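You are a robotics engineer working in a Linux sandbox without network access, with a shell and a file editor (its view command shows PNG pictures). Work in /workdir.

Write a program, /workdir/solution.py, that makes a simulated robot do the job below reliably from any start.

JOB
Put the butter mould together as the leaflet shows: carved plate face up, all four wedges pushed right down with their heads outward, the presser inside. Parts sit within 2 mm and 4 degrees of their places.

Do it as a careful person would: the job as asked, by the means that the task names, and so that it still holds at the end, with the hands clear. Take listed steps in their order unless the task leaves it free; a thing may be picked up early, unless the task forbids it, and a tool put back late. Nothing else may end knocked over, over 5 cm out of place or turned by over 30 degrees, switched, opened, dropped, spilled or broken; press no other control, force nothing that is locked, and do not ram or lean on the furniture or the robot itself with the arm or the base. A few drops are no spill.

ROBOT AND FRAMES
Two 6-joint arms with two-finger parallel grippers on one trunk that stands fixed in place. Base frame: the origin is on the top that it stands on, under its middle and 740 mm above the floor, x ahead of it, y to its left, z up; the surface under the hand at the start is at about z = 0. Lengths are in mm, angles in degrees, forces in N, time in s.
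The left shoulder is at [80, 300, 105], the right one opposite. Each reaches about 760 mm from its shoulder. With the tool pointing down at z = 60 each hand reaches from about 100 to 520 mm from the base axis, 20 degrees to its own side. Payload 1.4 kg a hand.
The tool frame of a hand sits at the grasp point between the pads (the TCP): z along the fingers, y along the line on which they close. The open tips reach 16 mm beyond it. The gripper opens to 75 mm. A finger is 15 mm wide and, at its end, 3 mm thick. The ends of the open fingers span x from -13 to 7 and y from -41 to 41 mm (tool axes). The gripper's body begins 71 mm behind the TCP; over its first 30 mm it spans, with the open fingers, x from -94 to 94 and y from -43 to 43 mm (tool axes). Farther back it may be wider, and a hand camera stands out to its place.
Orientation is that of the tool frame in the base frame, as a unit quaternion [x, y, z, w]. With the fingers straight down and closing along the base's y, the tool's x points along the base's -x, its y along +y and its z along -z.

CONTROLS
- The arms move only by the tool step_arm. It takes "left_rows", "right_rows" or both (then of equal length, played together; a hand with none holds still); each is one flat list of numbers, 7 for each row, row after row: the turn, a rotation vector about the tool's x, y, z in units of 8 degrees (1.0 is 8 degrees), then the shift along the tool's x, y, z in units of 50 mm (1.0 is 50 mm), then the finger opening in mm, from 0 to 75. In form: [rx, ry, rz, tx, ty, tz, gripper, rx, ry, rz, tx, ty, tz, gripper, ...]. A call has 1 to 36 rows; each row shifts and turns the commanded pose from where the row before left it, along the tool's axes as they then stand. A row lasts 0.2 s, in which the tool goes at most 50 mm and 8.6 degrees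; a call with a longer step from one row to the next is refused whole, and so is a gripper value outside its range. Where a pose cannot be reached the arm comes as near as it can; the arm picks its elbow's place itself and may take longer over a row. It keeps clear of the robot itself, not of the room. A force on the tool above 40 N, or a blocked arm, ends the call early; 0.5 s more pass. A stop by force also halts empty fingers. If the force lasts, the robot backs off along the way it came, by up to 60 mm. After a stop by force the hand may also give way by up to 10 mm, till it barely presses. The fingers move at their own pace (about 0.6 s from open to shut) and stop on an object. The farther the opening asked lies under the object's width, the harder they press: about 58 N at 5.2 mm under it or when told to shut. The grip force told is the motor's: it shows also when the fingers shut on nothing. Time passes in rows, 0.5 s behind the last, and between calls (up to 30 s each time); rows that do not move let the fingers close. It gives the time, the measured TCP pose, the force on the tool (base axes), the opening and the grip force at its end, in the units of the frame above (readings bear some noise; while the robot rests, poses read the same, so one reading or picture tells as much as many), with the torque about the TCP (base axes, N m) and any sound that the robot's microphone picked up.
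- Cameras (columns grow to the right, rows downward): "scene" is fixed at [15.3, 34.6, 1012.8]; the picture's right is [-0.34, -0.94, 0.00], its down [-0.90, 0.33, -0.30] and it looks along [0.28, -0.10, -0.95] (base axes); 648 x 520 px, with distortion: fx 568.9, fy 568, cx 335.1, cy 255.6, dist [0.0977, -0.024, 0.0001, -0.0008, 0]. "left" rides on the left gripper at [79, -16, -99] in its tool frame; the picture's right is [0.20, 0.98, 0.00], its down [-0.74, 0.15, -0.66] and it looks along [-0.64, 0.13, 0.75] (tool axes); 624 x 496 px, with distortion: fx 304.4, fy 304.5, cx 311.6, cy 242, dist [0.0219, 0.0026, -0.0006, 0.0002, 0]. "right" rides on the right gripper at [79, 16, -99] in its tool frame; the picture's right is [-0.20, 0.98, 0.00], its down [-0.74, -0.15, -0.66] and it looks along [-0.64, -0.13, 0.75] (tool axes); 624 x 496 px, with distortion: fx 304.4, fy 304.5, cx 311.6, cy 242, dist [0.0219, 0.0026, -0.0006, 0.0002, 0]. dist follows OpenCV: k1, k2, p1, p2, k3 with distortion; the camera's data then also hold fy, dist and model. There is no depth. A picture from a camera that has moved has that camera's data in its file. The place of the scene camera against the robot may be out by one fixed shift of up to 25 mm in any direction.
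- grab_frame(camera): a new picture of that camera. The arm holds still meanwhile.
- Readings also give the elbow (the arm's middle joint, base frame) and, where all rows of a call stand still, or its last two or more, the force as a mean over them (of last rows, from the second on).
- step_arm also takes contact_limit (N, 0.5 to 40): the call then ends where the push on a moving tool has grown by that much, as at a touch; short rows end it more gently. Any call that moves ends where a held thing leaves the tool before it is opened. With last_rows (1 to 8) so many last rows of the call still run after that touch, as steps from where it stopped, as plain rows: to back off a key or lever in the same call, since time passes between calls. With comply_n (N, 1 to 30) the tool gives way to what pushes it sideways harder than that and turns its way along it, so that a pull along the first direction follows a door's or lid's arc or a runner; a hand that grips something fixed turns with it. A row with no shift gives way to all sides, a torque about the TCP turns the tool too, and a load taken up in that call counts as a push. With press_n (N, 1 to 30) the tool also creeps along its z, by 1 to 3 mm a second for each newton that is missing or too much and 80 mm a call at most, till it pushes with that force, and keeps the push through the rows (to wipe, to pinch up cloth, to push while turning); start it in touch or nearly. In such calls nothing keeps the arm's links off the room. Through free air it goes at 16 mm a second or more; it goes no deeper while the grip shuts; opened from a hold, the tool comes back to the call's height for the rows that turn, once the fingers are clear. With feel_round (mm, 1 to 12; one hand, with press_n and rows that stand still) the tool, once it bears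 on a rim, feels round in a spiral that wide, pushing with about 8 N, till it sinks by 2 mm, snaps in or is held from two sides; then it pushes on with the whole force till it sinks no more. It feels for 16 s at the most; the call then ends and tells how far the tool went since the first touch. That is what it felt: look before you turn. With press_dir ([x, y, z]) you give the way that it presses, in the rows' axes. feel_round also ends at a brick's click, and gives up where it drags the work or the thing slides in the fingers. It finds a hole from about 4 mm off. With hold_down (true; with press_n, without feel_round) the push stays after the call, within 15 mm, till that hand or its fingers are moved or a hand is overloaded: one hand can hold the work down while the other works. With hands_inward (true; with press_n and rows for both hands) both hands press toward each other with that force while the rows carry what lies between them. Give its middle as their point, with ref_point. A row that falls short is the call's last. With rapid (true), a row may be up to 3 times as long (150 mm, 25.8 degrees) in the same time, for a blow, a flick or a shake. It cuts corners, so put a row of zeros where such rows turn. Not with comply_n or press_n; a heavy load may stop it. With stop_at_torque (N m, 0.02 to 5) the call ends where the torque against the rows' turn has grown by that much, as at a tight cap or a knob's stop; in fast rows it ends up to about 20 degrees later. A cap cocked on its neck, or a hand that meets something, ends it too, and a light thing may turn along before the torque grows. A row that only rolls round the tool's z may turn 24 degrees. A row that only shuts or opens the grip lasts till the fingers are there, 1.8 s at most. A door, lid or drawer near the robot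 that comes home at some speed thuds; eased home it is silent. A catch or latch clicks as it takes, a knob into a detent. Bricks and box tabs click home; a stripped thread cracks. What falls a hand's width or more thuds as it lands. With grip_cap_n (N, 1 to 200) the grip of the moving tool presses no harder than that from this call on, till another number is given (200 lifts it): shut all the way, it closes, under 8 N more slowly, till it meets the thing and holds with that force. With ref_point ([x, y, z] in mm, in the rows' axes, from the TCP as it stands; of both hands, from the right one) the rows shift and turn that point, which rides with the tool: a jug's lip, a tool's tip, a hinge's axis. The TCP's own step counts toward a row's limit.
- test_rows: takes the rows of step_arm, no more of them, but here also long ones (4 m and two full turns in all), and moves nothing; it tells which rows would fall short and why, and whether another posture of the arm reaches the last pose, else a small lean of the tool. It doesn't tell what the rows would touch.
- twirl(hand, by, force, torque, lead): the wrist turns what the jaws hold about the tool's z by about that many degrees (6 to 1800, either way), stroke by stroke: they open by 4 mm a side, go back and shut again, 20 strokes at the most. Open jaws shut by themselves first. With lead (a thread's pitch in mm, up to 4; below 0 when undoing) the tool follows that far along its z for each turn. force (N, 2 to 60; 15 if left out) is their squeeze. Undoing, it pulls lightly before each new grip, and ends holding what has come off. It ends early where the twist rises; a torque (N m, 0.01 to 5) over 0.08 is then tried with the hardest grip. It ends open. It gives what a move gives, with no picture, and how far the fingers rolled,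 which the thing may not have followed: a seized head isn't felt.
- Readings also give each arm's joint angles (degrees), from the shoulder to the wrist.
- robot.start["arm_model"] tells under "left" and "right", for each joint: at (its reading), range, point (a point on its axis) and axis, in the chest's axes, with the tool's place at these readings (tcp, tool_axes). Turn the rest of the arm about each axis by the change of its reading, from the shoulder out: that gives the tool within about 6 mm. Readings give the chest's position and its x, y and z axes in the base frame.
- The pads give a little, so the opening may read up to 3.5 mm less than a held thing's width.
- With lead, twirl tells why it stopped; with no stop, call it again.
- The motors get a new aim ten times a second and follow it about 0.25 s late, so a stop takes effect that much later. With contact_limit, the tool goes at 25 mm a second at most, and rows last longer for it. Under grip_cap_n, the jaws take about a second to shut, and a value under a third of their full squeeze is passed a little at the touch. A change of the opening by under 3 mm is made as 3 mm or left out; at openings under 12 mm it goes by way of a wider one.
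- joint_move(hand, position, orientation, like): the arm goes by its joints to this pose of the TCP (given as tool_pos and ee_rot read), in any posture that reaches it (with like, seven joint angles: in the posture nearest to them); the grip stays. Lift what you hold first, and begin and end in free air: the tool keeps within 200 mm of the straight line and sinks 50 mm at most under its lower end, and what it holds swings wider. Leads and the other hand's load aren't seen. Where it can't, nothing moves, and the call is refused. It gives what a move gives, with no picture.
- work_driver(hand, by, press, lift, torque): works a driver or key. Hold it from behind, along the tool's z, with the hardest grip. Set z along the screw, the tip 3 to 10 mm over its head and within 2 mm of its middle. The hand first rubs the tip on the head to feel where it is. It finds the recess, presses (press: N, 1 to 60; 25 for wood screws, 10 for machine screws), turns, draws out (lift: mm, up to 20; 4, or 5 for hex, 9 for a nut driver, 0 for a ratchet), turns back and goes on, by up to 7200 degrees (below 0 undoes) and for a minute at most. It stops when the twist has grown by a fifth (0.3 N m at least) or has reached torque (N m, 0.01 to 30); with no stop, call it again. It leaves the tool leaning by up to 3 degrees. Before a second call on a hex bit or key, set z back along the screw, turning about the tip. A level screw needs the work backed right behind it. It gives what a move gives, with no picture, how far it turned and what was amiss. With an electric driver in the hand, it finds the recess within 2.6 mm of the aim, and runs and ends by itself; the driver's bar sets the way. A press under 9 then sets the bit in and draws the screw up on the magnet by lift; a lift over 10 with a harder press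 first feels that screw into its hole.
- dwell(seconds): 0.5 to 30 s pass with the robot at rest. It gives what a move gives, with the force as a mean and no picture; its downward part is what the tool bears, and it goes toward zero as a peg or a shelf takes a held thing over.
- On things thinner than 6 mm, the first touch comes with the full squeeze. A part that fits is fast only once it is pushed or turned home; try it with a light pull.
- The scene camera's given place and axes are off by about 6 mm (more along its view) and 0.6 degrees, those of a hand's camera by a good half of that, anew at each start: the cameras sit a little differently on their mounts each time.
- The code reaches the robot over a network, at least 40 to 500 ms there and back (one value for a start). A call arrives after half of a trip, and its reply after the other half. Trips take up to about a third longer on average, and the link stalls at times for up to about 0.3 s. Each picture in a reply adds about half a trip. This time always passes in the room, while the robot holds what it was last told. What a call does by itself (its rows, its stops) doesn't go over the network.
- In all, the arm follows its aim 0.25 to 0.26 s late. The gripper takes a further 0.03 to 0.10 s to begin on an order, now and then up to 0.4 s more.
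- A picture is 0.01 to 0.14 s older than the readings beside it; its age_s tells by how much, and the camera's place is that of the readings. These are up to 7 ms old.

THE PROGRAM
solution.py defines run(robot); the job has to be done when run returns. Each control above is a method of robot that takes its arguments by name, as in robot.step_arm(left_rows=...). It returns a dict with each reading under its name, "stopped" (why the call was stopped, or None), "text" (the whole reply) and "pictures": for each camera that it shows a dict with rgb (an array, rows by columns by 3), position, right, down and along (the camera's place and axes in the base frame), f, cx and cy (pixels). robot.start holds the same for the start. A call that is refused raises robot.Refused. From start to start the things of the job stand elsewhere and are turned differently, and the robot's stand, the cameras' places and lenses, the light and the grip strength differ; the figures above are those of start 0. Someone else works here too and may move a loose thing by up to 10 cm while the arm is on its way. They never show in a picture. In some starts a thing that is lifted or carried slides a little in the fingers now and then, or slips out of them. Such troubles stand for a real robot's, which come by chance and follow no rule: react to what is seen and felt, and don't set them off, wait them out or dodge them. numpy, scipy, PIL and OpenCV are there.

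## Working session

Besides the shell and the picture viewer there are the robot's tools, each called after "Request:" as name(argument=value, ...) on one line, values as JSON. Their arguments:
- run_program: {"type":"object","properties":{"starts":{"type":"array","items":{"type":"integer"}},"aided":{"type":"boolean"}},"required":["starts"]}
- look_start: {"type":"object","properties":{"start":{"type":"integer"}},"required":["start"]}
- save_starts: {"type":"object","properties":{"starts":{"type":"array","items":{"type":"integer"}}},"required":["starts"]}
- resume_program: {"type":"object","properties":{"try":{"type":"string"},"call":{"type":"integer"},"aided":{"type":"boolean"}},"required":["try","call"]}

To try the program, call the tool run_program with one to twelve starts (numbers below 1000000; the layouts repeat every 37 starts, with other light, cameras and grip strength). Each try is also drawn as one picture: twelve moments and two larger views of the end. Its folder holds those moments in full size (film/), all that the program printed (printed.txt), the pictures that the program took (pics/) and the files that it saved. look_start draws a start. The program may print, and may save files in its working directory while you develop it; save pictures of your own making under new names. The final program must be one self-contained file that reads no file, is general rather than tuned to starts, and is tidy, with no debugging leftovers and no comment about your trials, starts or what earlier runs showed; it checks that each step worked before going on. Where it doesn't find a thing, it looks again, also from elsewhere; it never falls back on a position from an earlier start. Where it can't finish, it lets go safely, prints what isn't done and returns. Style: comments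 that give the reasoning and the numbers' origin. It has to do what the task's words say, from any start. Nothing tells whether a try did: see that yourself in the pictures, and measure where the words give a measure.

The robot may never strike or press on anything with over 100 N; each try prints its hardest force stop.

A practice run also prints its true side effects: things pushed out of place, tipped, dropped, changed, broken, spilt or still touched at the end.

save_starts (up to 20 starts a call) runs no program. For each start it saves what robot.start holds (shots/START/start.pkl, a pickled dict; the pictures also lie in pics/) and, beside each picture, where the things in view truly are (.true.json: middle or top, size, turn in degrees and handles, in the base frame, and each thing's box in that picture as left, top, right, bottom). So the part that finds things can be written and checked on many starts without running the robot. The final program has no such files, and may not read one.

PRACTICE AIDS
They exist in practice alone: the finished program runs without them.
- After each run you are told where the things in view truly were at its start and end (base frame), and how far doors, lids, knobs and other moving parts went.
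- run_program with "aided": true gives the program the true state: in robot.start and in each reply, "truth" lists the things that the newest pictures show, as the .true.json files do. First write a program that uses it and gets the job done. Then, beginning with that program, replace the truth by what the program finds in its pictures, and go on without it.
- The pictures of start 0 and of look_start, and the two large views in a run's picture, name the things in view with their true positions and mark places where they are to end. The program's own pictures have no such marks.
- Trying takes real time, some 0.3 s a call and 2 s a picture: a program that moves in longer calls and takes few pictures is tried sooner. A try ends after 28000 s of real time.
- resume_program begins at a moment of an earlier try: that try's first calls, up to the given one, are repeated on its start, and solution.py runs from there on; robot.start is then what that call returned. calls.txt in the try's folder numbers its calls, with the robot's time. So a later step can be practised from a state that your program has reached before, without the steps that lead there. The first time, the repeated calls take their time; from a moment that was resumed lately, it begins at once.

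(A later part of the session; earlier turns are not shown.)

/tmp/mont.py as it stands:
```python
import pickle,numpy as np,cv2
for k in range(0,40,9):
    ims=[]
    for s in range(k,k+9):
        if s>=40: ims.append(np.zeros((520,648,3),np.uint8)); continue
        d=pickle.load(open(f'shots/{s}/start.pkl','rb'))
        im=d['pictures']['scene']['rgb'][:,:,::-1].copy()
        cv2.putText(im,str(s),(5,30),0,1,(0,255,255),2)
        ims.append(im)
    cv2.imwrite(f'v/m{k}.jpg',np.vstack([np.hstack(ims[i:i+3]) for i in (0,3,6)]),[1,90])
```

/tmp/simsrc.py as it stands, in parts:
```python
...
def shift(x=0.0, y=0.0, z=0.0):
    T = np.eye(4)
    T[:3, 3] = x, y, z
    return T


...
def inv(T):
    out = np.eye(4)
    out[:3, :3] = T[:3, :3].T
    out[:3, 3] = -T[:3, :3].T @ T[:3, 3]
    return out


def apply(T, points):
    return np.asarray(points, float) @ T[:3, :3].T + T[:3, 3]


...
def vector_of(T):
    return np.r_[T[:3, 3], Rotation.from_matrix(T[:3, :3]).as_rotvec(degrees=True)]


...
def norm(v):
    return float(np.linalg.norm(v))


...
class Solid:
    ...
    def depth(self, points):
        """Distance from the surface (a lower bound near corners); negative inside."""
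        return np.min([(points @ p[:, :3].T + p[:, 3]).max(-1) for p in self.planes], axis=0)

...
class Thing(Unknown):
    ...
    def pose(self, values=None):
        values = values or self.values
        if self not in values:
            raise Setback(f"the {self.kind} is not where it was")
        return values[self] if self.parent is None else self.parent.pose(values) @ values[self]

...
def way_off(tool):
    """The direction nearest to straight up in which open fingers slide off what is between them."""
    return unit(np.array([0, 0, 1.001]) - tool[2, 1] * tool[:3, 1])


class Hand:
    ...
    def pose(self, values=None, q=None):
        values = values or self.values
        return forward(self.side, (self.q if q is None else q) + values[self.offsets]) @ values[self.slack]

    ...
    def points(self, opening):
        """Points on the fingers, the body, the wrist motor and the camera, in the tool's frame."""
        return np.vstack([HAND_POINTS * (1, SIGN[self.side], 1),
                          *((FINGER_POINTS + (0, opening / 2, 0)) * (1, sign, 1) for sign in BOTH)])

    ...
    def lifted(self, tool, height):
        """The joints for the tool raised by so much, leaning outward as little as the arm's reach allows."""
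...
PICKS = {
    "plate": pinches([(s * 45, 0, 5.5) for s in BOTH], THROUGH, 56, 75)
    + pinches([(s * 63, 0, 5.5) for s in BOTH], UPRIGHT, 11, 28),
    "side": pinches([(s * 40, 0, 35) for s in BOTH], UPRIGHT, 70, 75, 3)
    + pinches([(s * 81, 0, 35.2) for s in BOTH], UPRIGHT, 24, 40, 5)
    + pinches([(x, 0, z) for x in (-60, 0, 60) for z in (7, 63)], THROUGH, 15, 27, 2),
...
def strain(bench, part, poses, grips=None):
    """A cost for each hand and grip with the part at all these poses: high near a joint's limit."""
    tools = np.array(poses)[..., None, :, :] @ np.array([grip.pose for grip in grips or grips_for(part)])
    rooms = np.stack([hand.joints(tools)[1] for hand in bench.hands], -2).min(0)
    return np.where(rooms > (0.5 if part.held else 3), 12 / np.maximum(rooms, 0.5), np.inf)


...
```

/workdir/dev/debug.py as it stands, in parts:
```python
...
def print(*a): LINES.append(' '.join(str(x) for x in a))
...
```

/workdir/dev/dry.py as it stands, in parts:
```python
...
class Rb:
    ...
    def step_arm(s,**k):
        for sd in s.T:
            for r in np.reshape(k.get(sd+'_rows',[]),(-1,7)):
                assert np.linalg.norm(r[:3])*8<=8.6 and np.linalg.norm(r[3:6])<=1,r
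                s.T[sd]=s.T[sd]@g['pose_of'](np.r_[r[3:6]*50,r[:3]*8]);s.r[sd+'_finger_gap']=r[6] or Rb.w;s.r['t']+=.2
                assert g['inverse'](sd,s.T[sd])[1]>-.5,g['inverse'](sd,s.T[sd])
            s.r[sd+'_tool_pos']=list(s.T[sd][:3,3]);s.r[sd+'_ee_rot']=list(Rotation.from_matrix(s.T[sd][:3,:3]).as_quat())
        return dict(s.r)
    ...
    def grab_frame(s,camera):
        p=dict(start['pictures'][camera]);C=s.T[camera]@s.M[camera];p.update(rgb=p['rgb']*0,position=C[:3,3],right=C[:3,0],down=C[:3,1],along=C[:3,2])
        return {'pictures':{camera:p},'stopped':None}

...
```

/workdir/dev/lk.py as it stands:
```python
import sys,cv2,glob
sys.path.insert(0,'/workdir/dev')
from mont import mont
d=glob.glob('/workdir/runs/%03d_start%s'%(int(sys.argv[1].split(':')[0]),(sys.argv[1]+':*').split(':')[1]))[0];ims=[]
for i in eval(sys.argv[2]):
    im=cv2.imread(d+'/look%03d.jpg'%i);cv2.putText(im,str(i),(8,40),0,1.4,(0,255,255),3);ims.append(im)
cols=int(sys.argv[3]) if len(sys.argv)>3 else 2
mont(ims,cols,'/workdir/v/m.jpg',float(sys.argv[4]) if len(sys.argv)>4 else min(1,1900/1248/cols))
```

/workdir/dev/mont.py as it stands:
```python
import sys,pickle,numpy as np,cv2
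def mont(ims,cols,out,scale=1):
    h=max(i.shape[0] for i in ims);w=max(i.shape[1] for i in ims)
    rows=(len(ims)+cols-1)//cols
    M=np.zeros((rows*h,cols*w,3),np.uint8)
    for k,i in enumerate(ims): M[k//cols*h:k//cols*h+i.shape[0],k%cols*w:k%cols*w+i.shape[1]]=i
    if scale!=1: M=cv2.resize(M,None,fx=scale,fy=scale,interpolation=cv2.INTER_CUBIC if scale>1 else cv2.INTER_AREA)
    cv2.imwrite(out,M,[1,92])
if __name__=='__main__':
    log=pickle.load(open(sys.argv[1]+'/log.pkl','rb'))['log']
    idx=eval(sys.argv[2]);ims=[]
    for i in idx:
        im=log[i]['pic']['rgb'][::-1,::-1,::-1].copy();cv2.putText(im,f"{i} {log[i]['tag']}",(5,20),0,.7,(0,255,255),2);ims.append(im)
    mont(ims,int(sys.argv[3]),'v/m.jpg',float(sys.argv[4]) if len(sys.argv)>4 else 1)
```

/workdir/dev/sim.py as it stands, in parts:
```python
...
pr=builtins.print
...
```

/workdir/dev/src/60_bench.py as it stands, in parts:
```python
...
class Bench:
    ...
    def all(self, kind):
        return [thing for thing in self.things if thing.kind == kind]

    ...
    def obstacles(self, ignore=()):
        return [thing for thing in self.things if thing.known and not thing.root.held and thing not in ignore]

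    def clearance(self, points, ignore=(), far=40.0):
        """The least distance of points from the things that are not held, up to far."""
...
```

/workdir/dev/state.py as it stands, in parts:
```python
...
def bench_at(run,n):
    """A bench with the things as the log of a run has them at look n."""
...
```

Request:
run_program(starts=[2,6,16,18,21,23,28,31], aided=true)

```text
start 2: the program ran to its end; ended at 1162 s after 512 calls; force stops 0; side effects: none; picture: runs/024_start2/film.png
truly, at the start (base frame, mm): mould board middle [294.0, 173.0, 12.0], turned 78.0 degrees; carved plate middle [320.0, -100.0, 6.0], turned -93.0 degrees; mould side middle [171.0, 472.0, 43.0], turned -99.0 degrees; arched mould end middle [274.0, 456.0, 46.0], turned -9.0 degrees; wedge middle [433.0, -57.0, 43.0], turned -82.0 degrees; wedge middle [438.0, -95.0, 43.0], turned -82.0 degrees; mould side middle [223.0, 464.0, 43.0], turned -99.0 degrees; arched mould end middle [325.0, 448.0, 46.0], turned -9.0 degrees; wedge middle [443.0, -132.0, 43.0], turned -82.0 degrees; wedge middle [448.0, -170.0, 43.0], turned -82.0 degrees; butter presser middle [255.0, -327.0, 42.0], turned -121.0 degrees; drying rack middle [248.0, 460.0, 10.0], turned -9.0 degrees; wedge block middle [440.0, -110.0, 15.0], turned -82.0 degrees
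truly, at the end (base frame, mm): mould board middle [294.0, 173.0, 12.0], turned 78.0 degrees; mould side middle [259.0, 181.0, 46.0], turned 78.0 degrees; arched mould end middle [310.0, 250.0, 54.0], turned -102.0 degrees; wedge middle [350.0, 259.0, 57.0], turned 78.0 degrees; wedge middle [311.0, 73.0, 57.0], turned -102.0 degrees; mould side middle [330.0, 166.0, 46.0], turned -102.0 degrees; arched mould end middle [278.0, 98.0, 54.0], turned -102.0 degrees; wedge middle [239.0, 88.0, 57.0], turned -102.0 degrees; wedge middle [278.0, 274.0, 57.0], turned 78.0 degrees; butter presser middle [295.0, 174.0, 69.0], turned -102.0 degrees; drying rack middle [248.0, 460.0, 10.0], turned -9.0 degrees; wedge block middle [445.0, -112.0, 15.0], turned -82.0 degrees
 27.22  / HANDOVER c362 t859 wedge to left width 7 [ 10.   0.  70.   0 / INSPECTED c511 t1155 [-0.38  0.79 27.14] / END c512 t1162 real 1117

start 6: the program ran to its end; ended at 904 s after 313 calls; force stops 0; side effects: none; picture: runs/024_start6/film.png
truly, at the start (base frame, mm): mould board middle [462.0, -60.0, 12.0], turned 88.0 degrees; carved plate middle [224.0, -198.0, 6.0], turned -85.0 degrees; mould side middle [362.0, 243.0, 43.0], turned -108.0 degrees; arched mould end middle [461.0, 211.0, 46.0], turned -18.0 degrees; wedge middle [490.0, -297.0, 43.0], turned -126.0 degrees; wedge middle [468.0, -328.0, 43.0], turned -126.0 degrees; mould side middle [412.0, 227.0, 43.0], turned -108.0 degrees; arched mould end middle [510.0, 195.0, 46.0], turned -18.0 degrees; wedge middle [446.0, -359.0, 43.0], turned -126.0 degrees; wedge middle [424.0, -389.0, 43.0], turned -126.0 degrees; butter presser middle [194.0, -342.0, 42.0], turned -172.0 degrees; drying rack middle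 [436.0, 219.0, 10.0], turned -18.0 degrees; wedge block middle [459.0, -340.0, 15.0], turned -126.0 degrees; butter mould leaflet middle [679.0, 0.0, 133.0], turned -92.0 degrees
truly, at the end (base frame, mm): mould board middle [462.0, -60.0, 12.0], turned 88.0 degrees; carved plate middle [461.0, -60.0, 22.0], turned -92.0 degrees; mould side middle [498.0, -62.0, 46.0], turned -92.0 degrees; arched mould end middle [465.0, 16.0, 54.0], turned -92.0 degrees; wedge middle [490.0, -297.0, 43.0], turned -126.0 degrees; wedge middle [468.0, -328.0, 43.0], turned -126.0 degrees; mould side middle [425.0, -59.0, 46.0], turned 88.0 degrees; arched mould end middle [537.0, 183.0, 22.0], turned 162.0 degrees; wedge middle [446.0, -359.0, 43.0], turned -126.0 degrees; wedge middle [424.0, -389.0, 43.0], turned -126.0 degrees; butter presser middle [194.0, -342.0, 42.0], turned -172.0 degrees; wedge block middle [459.0, -340.0, 15.0], turned -126.0 degrees; drying rack middle [436.0, 219.0, 10.0], turned -18.0 degrees
NG None / SETBACK c310 t895 no hand can move the end / Not done, because no hand can move the end. Not in place: en / END c313 t904 real 803

start 16: the program ran to its end; ended at 1069 s after 512 calls; force stops 0; side effects: none; picture: runs/024_start16/film.png
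truly, at the start (base frame, mm): mould board middle [251.0, -38.0, 12.0], turned -131.0 degrees; carved plate middle [174.0, -305.0, 6.0], turned -101.0 degrees; mould side middle [299.0, 230.0, 43.0], turned -62.0 degrees; arched mould end middle [390.0, 279.0, 46.0], turned 28.0 degrees; wedge middle [388.0, -297.0, 43.0], turned -81.0 degrees; wedge middle [394.0, -335.0, 43.0], turned -81.0 degrees; mould side middle [344.0, 254.0, 43.0], turned -62.0 degrees; arched mould end middle [436.0, 303.0, 46.0], turned 28.0 degrees; wedge middle [400.0, -372.0, 43.0], turned -81.0 degrees; wedge middle [406.0, -410.0, 43.0], turned -81.0 degrees; butter presser middle [340.0, -494.0, 42.0], turned -168.0 degrees; drying rack middle [367.0, 267.0, 10.0], turned 28.0 degrees; wedge block middle [396.0, -350.0, 15.0], turned -81.0 degrees; butter mould leaflet middle [583.0, -75.0, 133.0], turned -81.0 degrees
truly, at the end (base frame, mm): mould board middle [251.0, -38.0, 12.0], turned -131.0 degrees; mould side middle [279.0, -62.0, 46.0], turned 49.0 degrees; arched mould end middle [302.0, 21.0, 54.0], turned 49.0 degrees; wedge middle [216.0, -133.0, 57.0], turned -131.0 degrees; wedge middle [286.0, 58.0, 57.0], turned 49.0 degrees; mould side middle [224.0, -14.0, 46.0], turned -131.0 degrees; arched mould end middle [200.0, -97.0, 54.0], turned 49.0 degrees; wedge middle [161.0, -86.0, 57.0], turned -131.0 degrees; wedge middle [341.0, 10.0, 57.0], turned 49.0 degrees; butter presser middle [251.0, -38.0, 69.0], turned -132.0 degrees; wedge block middle [395.0, -350.0, 15.0], turned -81.0 degrees; drying rack middle [367.0, 267.0, 10.0], turned 28.0 degrees
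 24.78  / HANDOVER c329 t732 wedge to left width 7 [ 10.   0.  70. 180 / INSPECTED c511 t1064 [-0.01 -0.23 27.05] / END c512 t1069 real 1002

start 18: the program ran to its end; ended at 1030 s after 534 calls; force stops 0; side effects: none; picture: runs/024_start18/film.png
truly, at the start (base frame, mm): mould board middle [254.0, -39.0, 12.0], turned 20.0 degrees; carved plate middle [266.0, -297.0, 6.0], turned -121.0 degrees; mould side middle [257.0, 250.0, 43.0], turned -113.0 degrees; arched mould end middle [353.0, 210.0, 46.0], turned -23.0 degrees; wedge middle [469.0, -227.0, 43.0], turned -112.0 degrees; wedge middle [455.0, -262.0, 43.0], turned -112.0 degrees; mould side middle [305.0, 230.0, 43.0], turned -113.0 degrees; arched mould end middle [400.0, 189.0, 46.0], turned -23.0 degrees; wedge middle [441.0, -298.0, 43.0], turned -112.0 degrees; wedge middle [426.0, -333.0, 43.0], turned -112.0 degrees; butter presser middle [330.0, -498.0, 42.0], turned -81.0 degrees; wedge block middle [449.0, -277.0, 15.0], turned -112.0 degrees; drying rack middle [329.0, 220.0, 10.0], turned -23.0 degrees; butter mould leaflet middle [673.0, 27.0, 133.0], turned -89.0 degrees
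truly, at the end (base frame, mm): mould board middle [254.0, -39.0, 12.0], turned 20.0 degrees; carved plate middle [253.0, -40.0, 22.0], turned -160.0 degrees; mould side middle [266.0, -74.0, 46.0], turned -160.0 degrees; arched mould end middle [327.0, -13.0, 54.0], turned -160.0 degrees; wedge middle [152.0, -38.0, 57.0], turned -160.0 degrees; wedge middle [177.0, -107.0, 57.0], turned -159.0 degrees; mould side middle [241.0, -5.0, 46.0], turned -160.0 degrees; arched mould end middle [181.0, -66.0, 54.0], turned 20.0 degrees; wedge middle [355.0, -42.0, 57.0], turned 20.0 degrees; wedge middle [330.0, 27.0, 57.0], turned 20.0 degrees; butter presser middle [254.0, -40.0, 69.0], turned 21.0 degrees; drying rack middle [329.0, 220.0, 10.0], turned -23.0 degrees; wedge block middle [453.0, -279.0, 15.0], turned -112.0 degrees
122.39] / SETBACK c456 t878 the presser has slipped out of the fingers / INSPECTED c533 t1025 [-0.5   0.45 27.06] / END c534 t1030 real 1011

start 21: the program ran to its end; ended at 896 s after 474 calls; force stops 0; side effects: none; picture: runs/024_start21/film.png
truly, at the start (base frame, mm): mould board middle [290.0, -67.0, 12.0], turned -79.0 degrees; carved plate middle [288.0, -305.0, 6.0], turned -39.0 degrees; mould side middle [265.0, 307.0, 43.0], turned -123.0 degrees; arched mould end middle [353.0, 251.0, 46.0], turned -33.0 degrees; wedge middle [494.0, -210.0, 43.0], turned -105.0 degrees; wedge middle [485.0, -247.0, 43.0], turned -105.0 degrees; mould side middle [309.0, 279.0, 43.0], turned -123.0 degrees; arched mould end middle [397.0, 223.0, 46.0], turned -33.0 degrees; wedge middle [475.0, -284.0, 43.0], turned -105.0 degrees; wedge middle [465.0, -321.0, 43.0], turned -105.0 degrees; butter presser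 middle [376.0, -460.0, 42.0], turned -100.0 degrees; drying rack middle [331.0, 265.0, 10.0], turned -33.0 degrees; wedge block middle [481.0, -262.0, 15.0], turned -105.0 degrees; butter mould leaflet middle [677.0, -22.0, 133.0], turned -84.0 degrees
truly, at the end (base frame, mm): mould board middle [290.0, -67.0, 12.0], turned -79.0 degrees; mould side middle [326.0, -60.0, 46.0], turned -79.0 degrees; arched mould end middle [305.0, -143.0, 54.0], turned 101.0 degrees; wedge middle [272.0, -167.0, 57.0], turned -79.0 degrees; wedge middle [344.0, -153.0, 57.0], turned -79.0 degrees; mould side middle [254.0, -74.0, 46.0], turned 101.0 degrees; arched mould end middle [276.0, 9.0, 54.0], turned -79.0 degrees; wedge middle [236.0, 20.0, 57.0], turned 101.0 degrees; wedge middle [308.0, 34.0, 57.0], turned 101.0 degrees; butter presser middle [290.0, -66.0, 69.0], turned -79.0 degrees; drying rack middle [331.0, 265.0, 10.0], turned -33.0 degrees; wedge block middle [479.0, -262.0, 15.0], turned -105.0 degrees
 32.85 -80 / HANDOVER c209 t446 end to right width 14 [   5.     -0.      / INSPECTED c473 t890 [ 0.19  0.46 27.06] / END c474 t896 real 908

start 23: the program ran to its end; ended at 893 s after 466 calls; force stops 0; side effects: none; picture: runs/024_start23/film.png
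truly, at the start (base frame, mm): mould board middle [307.0, -21.0, 12.0], turned -149.0 degrees; carved plate middle [358.0, -344.0, 6.0], turned -93.0 degrees; mould side middle [309.0, 242.0, 43.0], turned -97.0 degrees; arched mould end middle [412.0, 229.0, 46.0], turned -7.0 degrees; wedge middle [442.0, -209.0, 43.0], turned -87.0 degrees; wedge middle [444.0, -247.0, 43.0], turned -87.0 degrees; mould side middle [360.0, 236.0, 43.0], turned -97.0 degrees; arched mould end middle [463.0, 222.0, 46.0], turned -7.0 degrees; wedge middle [447.0, -285.0, 43.0], turned -87.0 degrees; wedge middle [449.0, -323.0, 43.0], turned -87.0 degrees; butter presser middle [154.0, -437.0, 42.0], turned -150.0 degrees; wedge block middle [445.0, -263.0, 15.0], turned -87.0 degrees; drying rack middle [386.0, 232.0, 10.0], turned -7.0 degrees; butter mould leaflet middle [689.0, -50.0, 133.0], turned -88.0 degrees
truly, at the end (base frame, mm): mould board middle [307.0, -21.0, 12.0], turned -149.0 degrees; mould side middle [288.0, 11.0, 46.0], turned -150.0 degrees; arched mould end middle [240.0, -61.0, 54.0], turned -150.0 degrees; wedge middle [243.0, -101.0, 57.0], turned -149.0 degrees; wedge middle [206.0, -37.0, 57.0], turned -150.0 degrees; mould side middle [325.0, -53.0, 46.0], turned 31.0 degrees; arched mould end middle [373.0, 18.0, 54.0], turned -150.0 degrees; wedge middle [406.0, -4.0, 57.0], turned 30.0 degrees; wedge middle [370.0, 59.0, 57.0], turned 31.0 degrees; butter presser middle [307.0, -20.0, 69.0], turned 31.0 degrees; drying rack middle [386.0, 232.0, 10.0], turned -7.0 degrees; wedge block middle [446.0, -263.0, 15.0], turned -86.0 degrees
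95  27.22  / HANDOVER c337 t654 wedge to left width 20 [  9.8    0.    70 / INSPECTED c465 t886 [ 0.78  0.85 27.16] / END c466 t893 real 923

start 28: the program ran to its end; ended at 1234 s after 601 calls; force stops 0; side effects: none; picture: runs/024_start28/film.png
truly, at the start (base frame, mm): mould board middle [379.0, 124.0, 12.0], turned -164.0 degrees; carved plate middle [187.0, -74.0, 6.0], turned 157.0 degrees; mould side middle [243.0, 347.0, 43.0], turned -85.0 degrees; arched mould end middle [346.0, 357.0, 46.0], turned 5.0 degrees; wedge middle [480.0, -38.0, 43.0], turned -116.0 degrees; wedge middle [464.0, -72.0, 43.0], turned -116.0 degrees; mould side middle [294.0, 352.0, 43.0], turned -85.0 degrees; arched mould end middle [398.0, 361.0, 46.0], turned 5.0 degrees; wedge middle [447.0, -106.0, 43.0], turned -116.0 degrees; wedge middle [430.0, -140.0, 43.0], turned -116.0 degrees; butter presser middle [325.0, -316.0, 42.0], turned -65.0 degrees; drying rack middle [320.0, 354.0, 10.0], turned 5.0 degrees; wedge block middle [457.0, -86.0, 15.0], turned -116.0 degrees; butter mould leaflet middle [667.0, 165.0, 133.0], turned -90.0 degrees
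truly, at the end (base frame, mm): mould board middle [379.0, 124.0, 12.0], turned -164.0 degrees; mould side middle [369.0, 159.0, 46.0], turned -164.0 degrees; arched mould end middle [304.0, 102.0, 54.0], turned -164.0 degrees; wedge middle [460.0, 186.0, 57.0], turned 16.0 degrees; wedge middle [480.0, 115.0, 57.0], turned 16.0 degrees; mould side middle [389.0, 89.0, 46.0], turned 16.0 degrees; arched mould end middle [453.0, 146.0, 54.0], turned 16.0 degrees; wedge middle [277.0, 132.0, 57.0], turned -164.0 degrees; wedge middle [298.0, 62.0, 57.0], turned -164.0 degrees; butter presser middle [380.0, 124.0, 69.0], turned 16.0 degrees; drying rack middle [320.0, 354.0, 10.0], turned 5.0 degrees
width 14 [  5.  -0.  66. 180 / rub wedge 4 z 38.9 / rub wedge 7 z 39.1 / INSPECTED c600 t1230 [ 0.71  0.46 27.17] / END c601 t1234 real 1236

start 31: the program ran to its end; ended at 1653 s after 599 calls; force stops 0; side effects: none; picture: runs/024_start31/film.png
truly, at the start (base frame, mm): mould board middle [347.0, 64.0, 12.0], turned -99.0 degrees; carved plate middle [270.0, -171.0, 6.0], turned -148.0 degrees; mould side middle [199.0, 361.0, 43.0], turned -111.0 degrees; arched mould end middle [296.0, 324.0, 46.0], turned -21.0 degrees; wedge middle [471.0, -90.0, 43.0], turned -87.0 degrees; wedge middle [473.0, -128.0, 43.0], turned -87.0 degrees; mould side middle [247.0, 343.0, 43.0], turned -111.0 degrees; arched mould end middle [344.0, 305.0, 46.0], turned -21.0 degrees; wedge middle [475.0, -166.0, 43.0], turned -87.0 degrees; wedge middle [477.0, -204.0, 43.0], turned -87.0 degrees; butter presser middle [372.0, -374.0, 42.0], turned -178.0 degrees; drying rack middle [272.0, 333.0, 10.0], turned -21.0 degrees; wedge block middle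 [474.0, -144.0, 15.0], turned -87.0 degrees; butter mould leaflet middle [652.0, -73.0, 133.0], turned -84.0 degrees
truly, at the end (base frame, mm): mould board middle [343.0, 67.0, 12.0], turned -101.0 degrees; carved plate middle [343.0, 67.0, 22.0], turned -101.0 degrees; mould side middle [305.0, 74.0, 46.0], turned 79.0 degrees; arched mould end middle [327.0, -8.0, 54.0], turned -100.0 degrees; wedge middle [469.0, -91.0, 43.0], turned -87.0 degrees; wedge middle [471.0, -129.0, 43.0], turned -87.0 degrees; mould side middle [377.0, 61.0, 46.0], turned -101.0 degrees; arched mould end middle [356.0, 144.0, 54.0], turned -101.0 degrees; wedge middle [383.0, -118.0, 4.0], turned 169.0 degrees; wedge middle [288.0, -19.0, 57.0], turned -101.0 degrees; butter presser middle [372.0, -374.0, 42.0], turned -178.0 degrees; drying rack middle [271.0, 333.0, 10.0], turned -22.0 degrees; wedge block middle [471.0, -145.0, 15.0], turned -87.0 degrees
 / SETBACK c596 t1645 the fingers missed the wedge / Not done, because the fingers missed the wedge. Not in place / END c599 t1653 real 1481
```

```bash
cd /workdir; for s in 6 31; do echo == $s; grep -E "SETBACK|FORGET|PLAN|PICK|HANDOVER|LAID|STOPPED|DROP|CLEARING|grasped gap" runs/024_start$s/debug.txt | cut -c1-170 | sed -n '/DROP/,$p' | tail -62; done
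```

```text
== 6
DROP c55 t113 side 1 [417.22 222.19  43.35]
FORGET c56 t114 side [424.06 219.94 108.  ]
SETBACK c56 t114 the side has slipped out of the fingers
LAID c66 t142 side rack [418. 222.  43.] tilt 1
PLAN c66 t142 side left lean 30  width 15 from [418.15 221.5    8.17] to board [ 0.  36.5 11. ] cost 4.4
  grasped gap 14.3 err [0.87 0.   1.7  0.   0.21 0.  ]
PLAN c92 t198 side right lean 45  width 15 from [370.19 237.92   7.83] to board [  0.  -36.5  11. ] cost 6.9
  grasped gap 14.3 err [2.27 0.   2.03 0.   0.33 0.  ]
PLAN c117 t243 end left lean 25 tipped width 14 from [517.53 186.32   8.22] to board [77.  0. 16.] cost 6.5
  grasped gap 13.3 err [-0.17  0.    0.5   0.    0.03  0.  ]
DROP c129 t267 end 3 [522.33 183.57 111.68]
FORGET c130 t268 end [477.02 199.59 171.56]
SETBACK c130 t268 the end has slipped out of the fingers
LAID c218 t626 end None [543. 173.  22.] tilt 114
PLAN c218 t626 end left lean 25  width 14 from [468.02 202.55   8.27] to board [77.  0. 16.] cost 3.9
  grasped gap 13.3 err [-1.3   0.    0.36  0.   -0.14  0.  ]
FORGET c250 t693 end [510.24 183.75  37.57]
LAID c259 t721 end None [543. 173.  22.] tilt 114
CLEARING None
SETBACK c259 t721 no hand can move the end
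CLEARING None
SETBACK c261 t734 no hand can move the end
CLEARING None
SETBACK c274 t778 no hand can move the end
CLEARING None
SETBACK c286 t817 no hand can move the end
CLEARING None
SETBACK c298 t856 no hand can move the end
CLEARING None
SETBACK c310 t895 no hand can move the end
== 31
DROP c88 t161 side 11 [308.34 290.56 139.31]
FORGET c89 t162 side [324.38 269.79 140.71]
SETBACK c89 t162 the side has slipped out of the fingers
FORGET c137 t326 board [338.48  65.44   0.  ]
FORGET c203 t579 presser [ 360.09 -374.28    0.  ]
LAID c245 t747 side board [412. 177.  39.] tilt 97
PICK c245 t747 side left width 70 [ 51.47  -8.03  35.   -82.39 -42.89  42.89] lean 39 from [404.26 211.31  43.3 ] cost 7.7
  grasped gap 69.4 err [ 0.64  0.    0.39  0.   -0.05 -0.  ]
HANDOVER c255 t775 side to right width 15 [  15.     -0.     60.   -177.27    0.     31.26] at [365.78 -23.   234.24 -21.82 -82.33 149.26] cost 2.6
  grasped gap 14.6 err [0.47 0.   2.26 0.   0.26 0.  ]
PLAN c269 t806 side right lean 20  width 15 from [358.82 -19.01 219.  ] to board [ 0.  36.5 11. ] cost 0.8
PLAN c287 t834 end left lean 5  width 14 from [335.92 307.11   8.08] to board [-77.   0.  16.] cost 1.0
  grasped gap 13.4 err [ 0.04  0.   -1.03  0.    0.1   0.  ]
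PLAN c316 t884 end left lean 10  width 14 from [286.7  326.37   8.26] to board [77.  0. 16.] cost 1.7
  grasped gap 13.4 err [ 0.15  0.    1.74  0.   -0.16  0.  ]
DROP c327 t901 end 3 [284.92 325.47 112.23]
FORGET c328 t902 end [325.88 282.74 129.7 ]
SETBACK c328 t902 the end has slipped out of the fingers
LAID c338 t932 end rack [308. 292.  28.] tilt 90
PICK c338 t932 end left width 56.8 [ -0.   -10.63  27.15 -58.11  58.11  75.73] lean 15 from [273.17 308.19  27.75] cost 2.6
  grasped gap 56.0 err [ 0.3   0.    1.43  0.    0.14 -0.  ]
HANDOVER c348 t960 end to right width 14 [   5.     -0.     66.   -179.83    0.      7.85] at [ 345.18  -21.62  230.98   60.94   60.67 -141.68] cost 1.4
  grasped gap 13.4 err [-0.31  0.    1.91 -0.    0.14 -0.  ]
PLAN c362 t990 end right lean 5  width 14 from [342.32 -19.36 217.88] to board [77.  0. 16.] cost 0.6
PLAN c382 t1020 wedge right lean 10  width 7 from [ 465.77 -192.88    5.88] to board [ 85.  -36.5  20.4] cost 2.2
  grasped gap 6.0 err [-0.47  0.   -0.15  0.   -0.14  0.  ]
PLAN c408 t1060 wedge right lean 15  width 7 from [ 463.9  -154.59    5.94] to board [85.  36.5 20.4] cost 2.3
  grasped gap 6.0 err [-0.69  0.   -3.31 -0.   -0.16  0.  ]
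DROP c419 t1078 wedge 8 [342.94 -42.75 138.71]
FORGET c420 t1080 wedge [359.42 -31.36 123.29]
SETBACK c420 t1080 the wedge has slipped out of the fingers
LAID c433 t1119 wedge None [ 375. -119.    4.] tilt 90
PICK c433 t1119 wedge right width 10.4 [  5.27 -13.95  27.22 -74.4  -70.46 -64.22] lean 5 from [392.01 -84.11   3.5 ] cost 3.9
FORGET c443 t1151 wedge [391.68 -83.88   3.5 ]
SETBACK c443 t1151 the fingers missed the wedge
LAID c455 t1187 wedge None [ 376. -119.    4.] tilt 90
PICK c455 t1187 wedge right width 10.4 [  5.27 -13.95  27.22 -74.4  -70.46 -64.22] lean 5 from [391.87 -84.38   3.5 ] cost 3.9
FORGET c464 t1215 wedge [391.8  -84.28   3.5 ]
SETBACK c464 t1215 the fingers missed the wedge
LAID c476 t1252 wedge None [ 375. -119.    4.] tilt 90
PICK c487 t1299 wedge right width 10.4 [  5.27 -13.95  27.22 -74.4  -70.46 -64.22] lean 5 from [390.93 -84.23   3.5 ] cost 3.8
FORGET c497 t1323 wedge [390.61 -84.56   3.5 ]
SETBACK c497 t1323 the fingers missed the wedge
LAID c509 t1360 wedge None [ 374. -119.    4.] tilt 90
PICK c520 t1406 wedge right width 10.4 [  5.27 -13.95  27.22 -74.4  -70.46 -64.22] lean 5 from [389.28 -84.37   3.5 ] cost 3.8
FORGET c530 t1430 wedge [389.1  -84.28   3.5 ]
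SETBACK c530 t1430 the fingers missed the wedge
LAID c542 t1466 wedge None [ 374. -119.    4.] tilt 90
PICK c553 t1514 wedge right width 10.4 [  5.27 -13.95  27.22 -74.4  -70.46 -64.22] lean 5 from [389.62 -84.67   3.5 ] cost 3.8
FORGET c563 t1538 wedge [389.15 -84.45   3.5 ]
SETBACK c563 t1538 the fingers missed the wedge
LAID c575 t1574 wedge None [ 371. -118.    4.] tilt 90
PICK c586 t1621 wedge right width 10.4 [  5.27 -13.95  27.22 -74.4  -70.46 -64.22] lean 5 from [387.87 -83.94   3.5 ] cost 3.8
FORGET c596 t1645 wedge [387.19 -83.63   3.5 ]
SETBACK c596 t1645 the fingers missed the wedge
```

```bash
cd /workdir; sed -n '/^PICK c433/,/^LAID c455/p' runs/024_start31/debug.txt | cut -c1-200; sed -n '/^DROP c129/,/^LAID c218/p' runs/024_start6/debug.txt | grep -E "HUNT|IDENT" | cut -c1-330;  sed -n '/^DROP c88/,/^LAID c245/p' runs/024_start31/debug.txt | grep -E "HUNT|FORG" | cut -c1-330
```

```text
PICK c433 t1119 wedge right width 10.4 [  5.27 -13.95  27.22 -74.4  -70.46 -64.22] lean 5 from [392.01 -84.11   3.5 ] cost 3.9
  look 173 r call 436 (0.3s) boa 127/0.83 pla 28/0.79 sid 92/0.71 sid 68/0.78 end 142/0.91 end 6/0.83 wed 85/0.93 wed 75/0.88 wed 85/0.94 blo 142/0.94 wed 111/0.96
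  look 174 r call 438 (0.3s) boa 102/0.97 sid 55/0.85 sid 11/1.00 end 48/0.88 wed 39/0.92 wed 80/0.91 wed 124/0.91 blo 108/0.99 wed 139/0.94
  look 175 r call 440 (0.3s) boa 70/0.99 sid 17/0.94 end 28/1.00 wed 22/0.82 wed 37/0.81 wed 91/0.92 blo 88/1.00 wed 145/0.84
FORGET c443 t1151 wedge [391.68 -83.88   3.5 ]
SETBACK c443 t1151 the fingers missed the wedge
  look 176 r call 447 (0.2s) boa 64/0.97 pla 70/0.94 sid 46/0.91 sid 166/0.92 end 104/0.84 end 86/0.91 wed 21/0.62 wed 53/0.98 blo 174/1.00 pre 2/0.50
  look 177 l call 450 (0.2s) boa 72/0.88 pla 61/0.92 sid 81/0.84 sid 78/0.55 end 127/0.83 wed 42/0.93 wed 68/0.99 wed 61/0.95 blo 190/0.95 pre 161/0.91
  look 178 r call 453 (0.2s) boa 177/0.83 pla 9/1.00 sid 72/0.75 sid 75/0.88 end 156/0.88 wed 81/0.84 wed 47/0.87 wed 37/0.95 blo 133/1.00
  look 179 r call 455 (0.2s) boa 41/0.90 sid 3/0.00 sid 76/0.87 end 49/1.00 wed 30/0.70 wed 71/0.83 wed 60/0.98 blo 141/0.98 pre 197/0.91
LAID c455 t1187 wedge None [ 376. -119.    4.] tilt 90
  HUNT c140 t300 [527.96 181.62] 4 (8s) end 765/0.84 end 636/0.21 end 502/0.26 end 559/0.21 end 564/0.23 end 496/0.32 end 559/0.24 end 734/0.29 end 684/0.24 end 503/0.31 end 484/0.31 end 573/0.29 end 752/0.12
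  HUNT c156 t360 [545. 170.] 4 (11s) end 656/0.84 end 577/0.27 end 493/0.26 end 426/0.21 end 413/0.30 end 414/0.26 end 550/0.28 end 761/0.60 end 467/0.32 end 439/0.25 end 474/0.29 end 613/0.23 end 384/0.27
  HUNT c172 t431 [535. 135.] 4 (9s) end 556/0.85 end 510/0.22 end 485/0.21 end 428/0.28 end 578/0.31 end 429/0.27 end 591/0.30 end 515/0.23 end 645/0.22 end 348/0.28 end 595/0.22 end 378/0.30 end 583/0.29
  HUNT c185 t490 [545. 170.] 4 (9s) end 624/0.83 end 629/0.24 end 562/0.25 end 503/0.23 end 461/0.26 end 417/0.27 end 418/0.25 end 752/0.57 end 501/0.30 end 498/0.30 end 562/0.26 end 420/0.25 end 385/0.24
FORGET c89 t162 side [324.38 269.79 140.71]
  HUNT c99 t188 [308.63 286.97] 4 (8s) end 622/0.93 end 600/0.92 sid 716/0.28 sid 780/0.24 sid 736/0.27
  HUNT c111 t224 [775. 400.] 4 (8s) sid 120/0.16 sid 728/0.22 sid 639/0.22 sid 730/0.16 sid 627/0.17 sid 671/0.32 sid 604/0.20 sid 612/0.19 sid 576/0.21 sid 581/0.20 sid 564/0.22 sid 637/0.19
  HUNT c119 t255 [775. 510.] 4 (8s) sid 87/0.01 sid 754/0.23 sid 588/0.36 sid 660/0.33 sid 631/0.18 sid 679/0.20 sid 556/0.20 sid 740/0.18 sid 796/0.25 sid 681/0.24 sid 700/0.20 sid 637/0.18
  HUNT c129 t293 [615. 730.] 4 (8s) sid 0/0.00 sid 648/0.35 sid 662/0.38 sid 622/0.38 sid 585/0.44 sid 541/0.37 sid 538/0.45 sid 533/0.33 sid 590/0.39 sid 595/0.38 sid 594/0.45 sid 582/0.39
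FORGET c137 t326 board [338.48  65.44   0.  ]
  HUNT c147 t355 [780. 325.] 4 (10s) sid 10/0.00 sid 801/0.19 sid 833/0.21 sid 612/0.24 sid 897/0.24 sid 855/0.20 sid 816/0.31 sid 720/0.32 sid 732/0.30 sid 797/0.24 sid 716/0.30 sid 665/0.18
  HUNT c159 t404 [ 770. -490.] 4 (9s) sid 0/0.00 sid 499/0.09 sid 523/0.10 sid 305/0.14 sid 312/0.17 sid 524/0.14 sid 541/0.05 sid 587/0.13 sid 421/0.09 sid 459/0.10 sid 549/0.32 sid 499/0.13
  HUNT c181 t488 [ 755. -520.] 4 (9s) sid 0/0.00 sid 706/0.07 sid 709/0.09 sid 502/0.13 sid 440/0.16 sid 535/0.16 sid 621/0.12 sid 502/0.17 sid 530/0.14 sid 732/0.07 sid 428/0.18 sid 526/0.13
  HUNT c189 t522 [ 620. -620.] 4 (12s) sid 0/0.00 sid 536/0.22 sid 494/0.27 sid 672/0.19 sid 550/0.16 sid 507/0.35 sid 471/0.29 sid 687/0.22 sid 656/0.19 sid 583/0.37 sid 527/0.24 sid 601/0.16
  HUNT c200 t562 [780. 620.] 4 (9s) sid 12/0.00 sid 450/0.26 sid 635/0.10 sid 471/0.16 sid 514/0.20 sid 479/0.29 sid 453/0.18 sid 677/0.12 sid 744/0.21 sid 415/0.15 sid 414/0.13 sid 516/0.28
FORGET c203 t579 presser [ 360.09 -374.28    0.  ]
  HUNT c211 t604 [ 765. -520.] 4 (19s) sid 0/0.00 sid 584/0.11 sid 748/0.06 sid 699/0.07 sid 542/0.11 sid 527/0.13 sid 743/0.07 sid 542/0.13 sid 548/0.13 sid 570/0.11 sid 521/0.12 sid 487/0.16 pre 436/0.06 pre 613/0.15 pre 386/0.07 pre 620/0.15 pre 355/0.08 pre 629/0.27 pre 561/0.15 pre 456/0.06 pre 378/0.05 pre 421/0.04 pre 690
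  HUNT c222 t660 [308.63 286.97] 4 (16s) end 626/0.94 end 602/0.93 sid 682/0.25 sid 750/0.28 sid 740/0.28 sid 649/0.30 pre 962/0.20 pre 955/0.20 pre 451/0.32 pre 399/0.24 pre 920/0.20 pre 390/0.52 pre 393/0.40 pre 494/0.36 pre 931/0.19 pre 530/0.31 pre 650/0.34 pre 493/0.36
  HUNT c235 t707 [795. 370.] 4 (9s) sid 101/0.20 sid 810/0.21 sid 796/0.25 sid 726/0.25 sid 723/0.35 sid 797/0.21 sid 710/0.24 sid 849/0.22 sid 780/0.20 sid 836/0.21 sid 572/0.29 sid 889/0.21
```

```bash
cd /workdir; ls runs/024_start31 | grep -v look; sed -n '440,447p' runs/024_start31/calls.txt | cut -c1-250; python3 - <<'E'
import pickle,numpy as np
np.set_printoptions(suppress=True,precision=2,linewidth=200)
M=pickle.load(open('/workdir/runs/024_start31/moves.pkl','rb'))
for m in M:
    if 436<=m['call']<=445: print(m['call'],m['who'],m['want']-m['q'],m['force'])
E
python3 dev/lk.py 24:31 "[174,175]" 2 0.9
```

```text
calls.txt
debug.txt
film
film.png
log.pkl
moves.pkl
pics
printed.txt
solution.py
440 1147.3 s grab_frame
441 1149.0 s step_arm
442 1150.0 s step_arm
443 1150.9 s step_arm
444 1151.7 s step_arm
445 1153.9 s step_arm
446 1158.5 s step_arm
447 1158.5 s grab_frame
437 sink approach [-0.13  0.71  0.04 -0.06  0.25  0.37] [-1.3  0.9 -0.6]
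439 sink approach [-0.03  0.85 -0.09  0.15 -0.19  0.08] [0.6 1.6 2.3]
441 move approach [ 0.09  0.88  0.89 -1.07 -0.37  0.02] [0.7 0.1 4.7]
444 recover g [-0.01  0.3  -0.09  0.16  0.   -0.04] [0.9 0.2 0.2]
445 recover g [ 0.07 -0.17 -0.69  0.63  0.01 -0.08] [-1.2 -1.5 -0.3]
```

View /workdir/v/m.jpg

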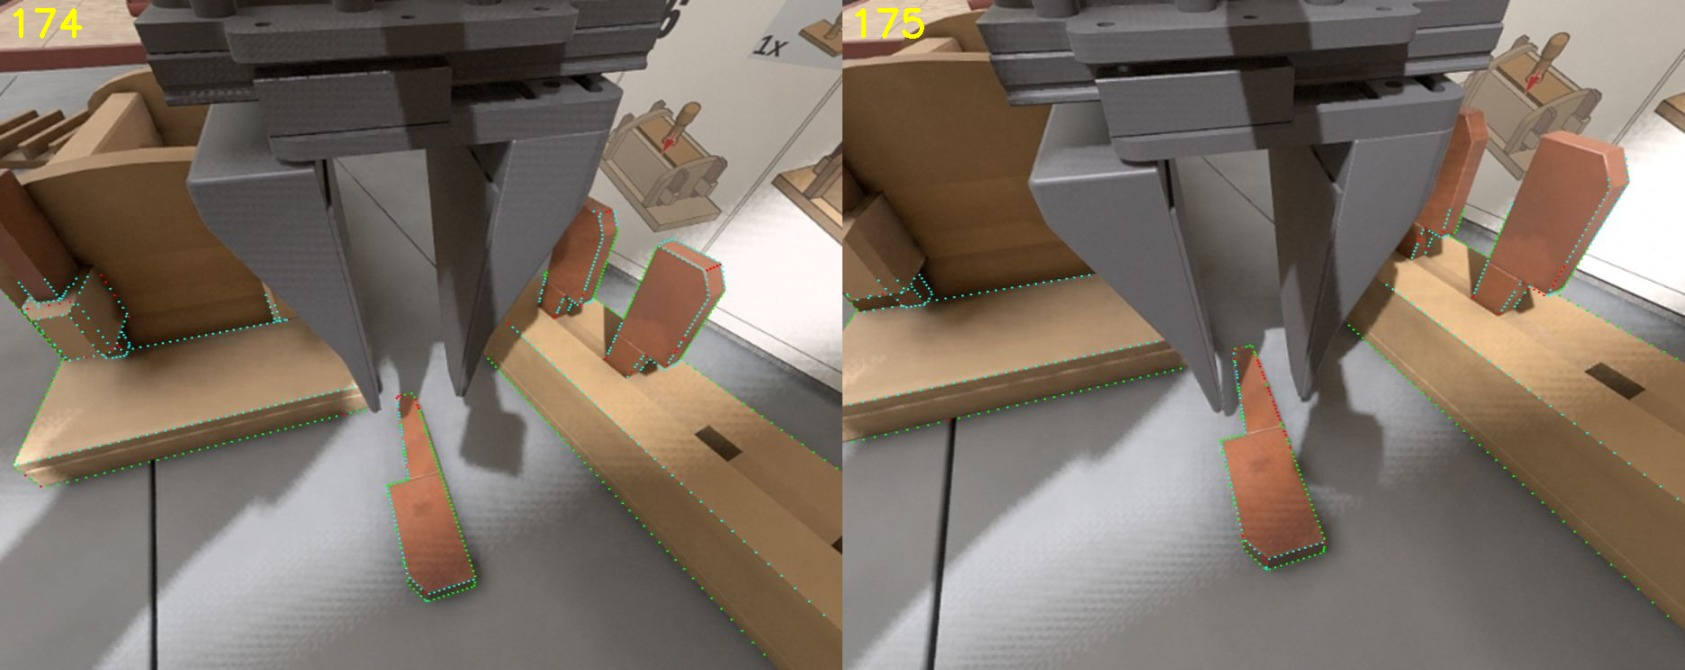

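```bash
cd /workdir; cat > solution.py <<'E'
def run(robot):
    def show(r): print({k: r[k] for k in r if k.startswith('right') and any(w in k for w in ('pos','gap','force'))})
    show(robot.start)
    robot.grab_frame(camera='right')
    show(robot.step_arm(right_rows=[0.]*7))
    robot.grab_frame(camera='right')
    show(robot.step_arm(right_rows=[0.]*7*3))
    show(robot.step_arm(right_rows=[0,0,0,0,0,-0.3,0]*2))
    robot.grab_frame(camera='right')
E
grep -A3 "^PICK c218\|^LAID c218" runs/024_start6/debug.txt | cut -c1-200; grep -B8 "^LAID c259" runs/024_start6/debug.txt | cut -c1-200;  grep -A1 "^LAID c259" runs/024_start6/debug.txt | cut -c1-300
```

```text
LAID c218 t626 end None [543. 173.  22.] tilt 114
  HUNT c218 t626 [545. 160.] 4 (9s) end 625/0.83 end 564/0.24 end 540/0.27 end 440/0.25 end 524/0.23 end 527/0.30 end 792/0.91 end 478/0.21 end 487/0.27 end 479/0.28 end 795/0.91 end 671/0.25 end 447/
PLAN c218 t626 end left lean 25  width 14 from [468.02 202.55   8.27] to board [77.  0. 16.] cost 3.9
  look 82 l call 220 (0.1s) end 108/0.97 rac 531/0.86 end 123/0.90
  down c245 t688 [-0.41  1.27  0.71  0.96  0.1  -0.01] [-0.6  2.9 -1.6]
  look 94 l call 250 (0.2s) boa 35/1.00 pla 55/0.93 sid 213/0.80 sid 87/0.75 end 236/0.97 rac 246/0.76 | end 77/0.99
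    done [ 0.04  0.01  0.74  0.11 -0.44 -0.04]
FORGET c250 t693 end [510.24 183.75  37.57]
  look 95 l call 252 (0.3s) boa 110/0.82 sid 54/0.74 end 50/0.72 rac 780/0.76
  look 96 l call 254 (0.2s) boa 53/1.00 pla 31/0.84 sid 98/0.80 sid 54/0.80 end 137/0.68 rac 814/0.79
  look 97 l call 257 (0.1s) boa 51/0.98 sid 80/0.80 end 70/0.76 rac 905/0.78
  look 98 l call 259 (0.3s) boa 142/0.77 sid 64/0.81 sid 79/0.78 end 154/0.78 wed 29/0.93 wed 30/1.00 wed 25/0.96 wed 25/1.00 blo 34/0.68 pre 141/0.75 rac 893/0.75
LAID c259 t721 end None [543. 173.  22.] tilt 114
LAID c259 t721 end None [543. 173.  22.] tilt 114
  HUNT c259 t721 [510.24 183.75] 4 (9s) end 731/0.28 end 796/0.88 end 800/0.88 end 769/0.56 end 797/0.88 end 767/0.56 end 794/0.88 end 798/0.88 end 769/0.52 end 783/0.85 end 794/0.88 end 798/0.88
```

Request:
resume_program(try="024_start31", call=441, aided=true)

```text
start 31: the program ran to its end; ended at 1152 s after 6 calls; force stops 0; side effects: none; picture: runs/025_start31/film.png
truly, at the start (base frame, mm): mould board middle [347.0, 64.0, 12.0], turned -99.0 degrees; carved plate middle [270.0, -171.0, 6.0], turned -148.0 degrees; mould side middle [199.0, 361.0, 43.0], turned -111.0 degrees; arched mould end middle [296.0, 324.0, 46.0], turned -21.0 degrees; wedge middle [471.0, -90.0, 43.0], turned -87.0 degrees; wedge middle [473.0, -128.0, 43.0], turned -87.0 degrees; mould side middle [247.0, 343.0, 43.0], turned -111.0 degrees; arched mould end middle [344.0, 305.0, 46.0], turned -21.0 degrees; wedge middle [475.0, -166.0, 43.0], turned -87.0 degrees; wedge middle [477.0, -204.0, 43.0], turned -87.0 degrees; butter presser middle [372.0, -374.0, 42.0], turned -178.0 degrees; drying rack middle [272.0, 333.0, 10.0], turned -21.0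 degrees; wedge block middle [474.0, -144.0, 15.0], turned -87.0 degrees; butter mould leaflet middle [652.0, -73.0, 133.0], turned -84.0 degrees
truly, at the end (base frame, mm): mould board middle [347.0, 64.0, 12.0], turned -99.0 degrees; carved plate middle [347.0, 64.0, 22.0], turned -99.0 degrees; mould side middle [311.0, 69.0, 46.0], turned 80.0 degrees; arched mould end middle [334.0, -13.0, 54.0], turned -99.0 degrees; wedge middle [469.0, -91.0, 43.0], turned -87.0 degrees; wedge middle [471.0, -129.0, 43.0], turned -87.0 degrees; mould side middle [383.0, 58.0, 46.0], turned -99.0 degrees; arched mould end middle [360.0, 140.0, 54.0], turned -99.0 degrees; wedge middle [386.0, -119.0, 4.0], turned 169.0 degrees; wedge middle [295.0, -24.0, 57.0], turned -100.0 degrees; butter presser middle [372.0, -374.0, 42.0], turned -178.0 degrees; wedge block middle [471.0, -145.0, 15.0], turned -87.0 degrees; butter mould leaflet middle [652.0, -73.0, 133.0], turned -84.0 degrees; drying rack middle [271.0, 333.0, 10.0], turned -22.0 degrees
{'right_tool_pos': [394.7, -97.8, 31.0], 'right_wrist_force': [1.4, -0.5, 4.5], 'right_finger_gap': 24.0, 'right_grasp_force': 0.0}
{'right_tool_pos': [395.0, -99.1, 28.4], 'right_wrist_force': [-0.3, -0.4, 0.9], 'right_mean force': [-0.46, -0.33, 1.47], 'right_finger_gap': 0.0, 'right_grasp_force': 39.0}
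{'right_tool_pos': [395.0, -99.2, 28.3], 'right_wrist_force': [-0.9, -0.7, 0.2], 'right_mean force': [-0.69, -0.27, 0.72], 'right_finger_gap': 0.0, 'right_grasp_force': 39.3}
{'right_tool_pos': [390.2, -104.7, 44.7], 'right_wrist_force': [-0.1, -0.1, -0.9], 'right_finger_gap': 0.0, 'right_grasp_force': 39.7}
```

```bash
cd /workdir; cat > /tmp/b.py <<'E'
import sys; sys.path.insert(0,'/workdir/dev')
from state import *
b,hand,steps=bench_at('024_start31',175)
w=[t for t in b.all('wedge') if t.parent is None][0]
g=min(PICKS['wedge'],key=lambda g:norm(vector_of(g.pose)-[5.27,-13.95,27.22,-74.4,-70.46,-64.22]))
T=w.pose()@g.pose; L=hand.points(24); P=apply(T,L)
pr(vector_of(inv(T)@hand.pose()))
for t in b.obstacles():
    d=t.solid.depth(apply(inv(t.pose()),P)); k=d.argmin()
    if d[k]<25: pr(t.kind,round(d[k],1),L[k],P[k])
b,hand,steps=bench_at('024_start6',len(pickle.load(open('/workdir/runs/024_start6/log.pkl','rb')))-1)
for part in b.all('end'):
    if not part.known or part.seat: continue
    pr(part.kind, part.parent and part.parent.kind, vector_of(part.pose()), part.fallen, part.pose()[:3,:3])
    grips=PICKS['end']; c=strain(b,part,[part.pose()],grips); out=[]; lifted=strain(b,part,[shift(z=18)@part.pose()],grips)
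    for h,g in zip(*np.nonzero(np.isfinite(c))):
        T=part.pose()@grips[g].pose; P=apply(T,b.hands[h].points(grips[g].opening)); P=np.vstack([P+k*way_off(T) for k in (0,8,18,30)])
        out.append((round(b.clearance(P,[],6.),1),round(P[:,2].min(),1),round(b.clearance(P,[t for t in b.things if t is not part],6.),1),h,grips[g].width,vector_of(grips[g].pose)[:3].round(),round(np.degrees(np.arccos(-T[2,2]))),round(T[2,1],2),round(lifted[h,g],1)))
    out.sort(key=lambda t:-min(t[0],t[1]+1.5)); pr(len(out))
    for o in out[:14]: pr('     ',*o)
E
python3 /tmp/b.py; python3 dev/lk.py 24:6 "[95,96,97,98]" 2 0.7
```

```text
[-1.17 -0.64 -9.76  0.22 -0.91  0.22]
board 7.7 [-21.6  17.5  -4.2] [369.62 -84.82  23.51]
side 9.7 [-50.79  30.71 -41.63] [363.16 -56.54  63.34]
end 3.9 [-85.8  46.  -68. ] [356.36 -21.21  92.67]
wedge 16.9 [-52.2 -46.  -68. ] [437.3  -76.28  89.74]
wedge 23.4 [-29.8 -46.  -68. ] [431.81 -97.91  87.79]
wedge 5.1 [ 6.84 11.99  4.76] [ 368.19 -112.88   12.11]
block 20.7 [-40.35 -25.2  -28.25] [415.09 -79.25  49.11]
end None [511.01 183.98  36.95 -73.22 102.97 -67.39] True [[-0.33 -0.38  0.86]
 [-0.94  0.13 -0.3 ]
 [ 0.   -0.92 -0.4 ]]
1042
      1.8 18.1 5.7 0 14 [57.  0. -7.] 67 -0.92 0.5
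      1.8 18.1 5.7 1 14 [57.  0. -7.] 67 -0.92 1.4
      1.5 19.5 5.7 0 14 [52.  0. -9.] 66 -0.92 0.4
      1.5 18.7 5.7 0 14 [54. -0. -7.] 66 0.92 0.3
      1.5 19.4 5.7 0 14 [52.  0. -9.] 66 0.92 0.4
      1.3 18.4 5.7 0 14 [-54.   0.  -7.] 66 -0.92 0.3
      1.3 4.4 5.7 0 14 [-59.   0.  -2.] 71 0.92 1.3
      1.3 18.9 5.7 0 14 [57.  0. -8.] 67 -0.92 0.5
      1.3 18.6 5.7 0 14 [54.  0. -7.] 66 -0.92 0.4
      1.3 19.5 5.7 0 14 [54. -0. -9.] 66 0.92 0.3
      1.3 18.9 5.7 0 14 [49.  0. -8.] 67 0.92 0.4
      1.3 18.9 5.7 1 14 [57.  0. -8.] 67 -0.92 1.4
      1.2 13.3 5.7 0 14 [-57.   0.  -7.] 67 -0.92 0.3
      1.2 18.6 5.7 0 14 [-57.   0.  -8.] 67 0.92 0.6
```

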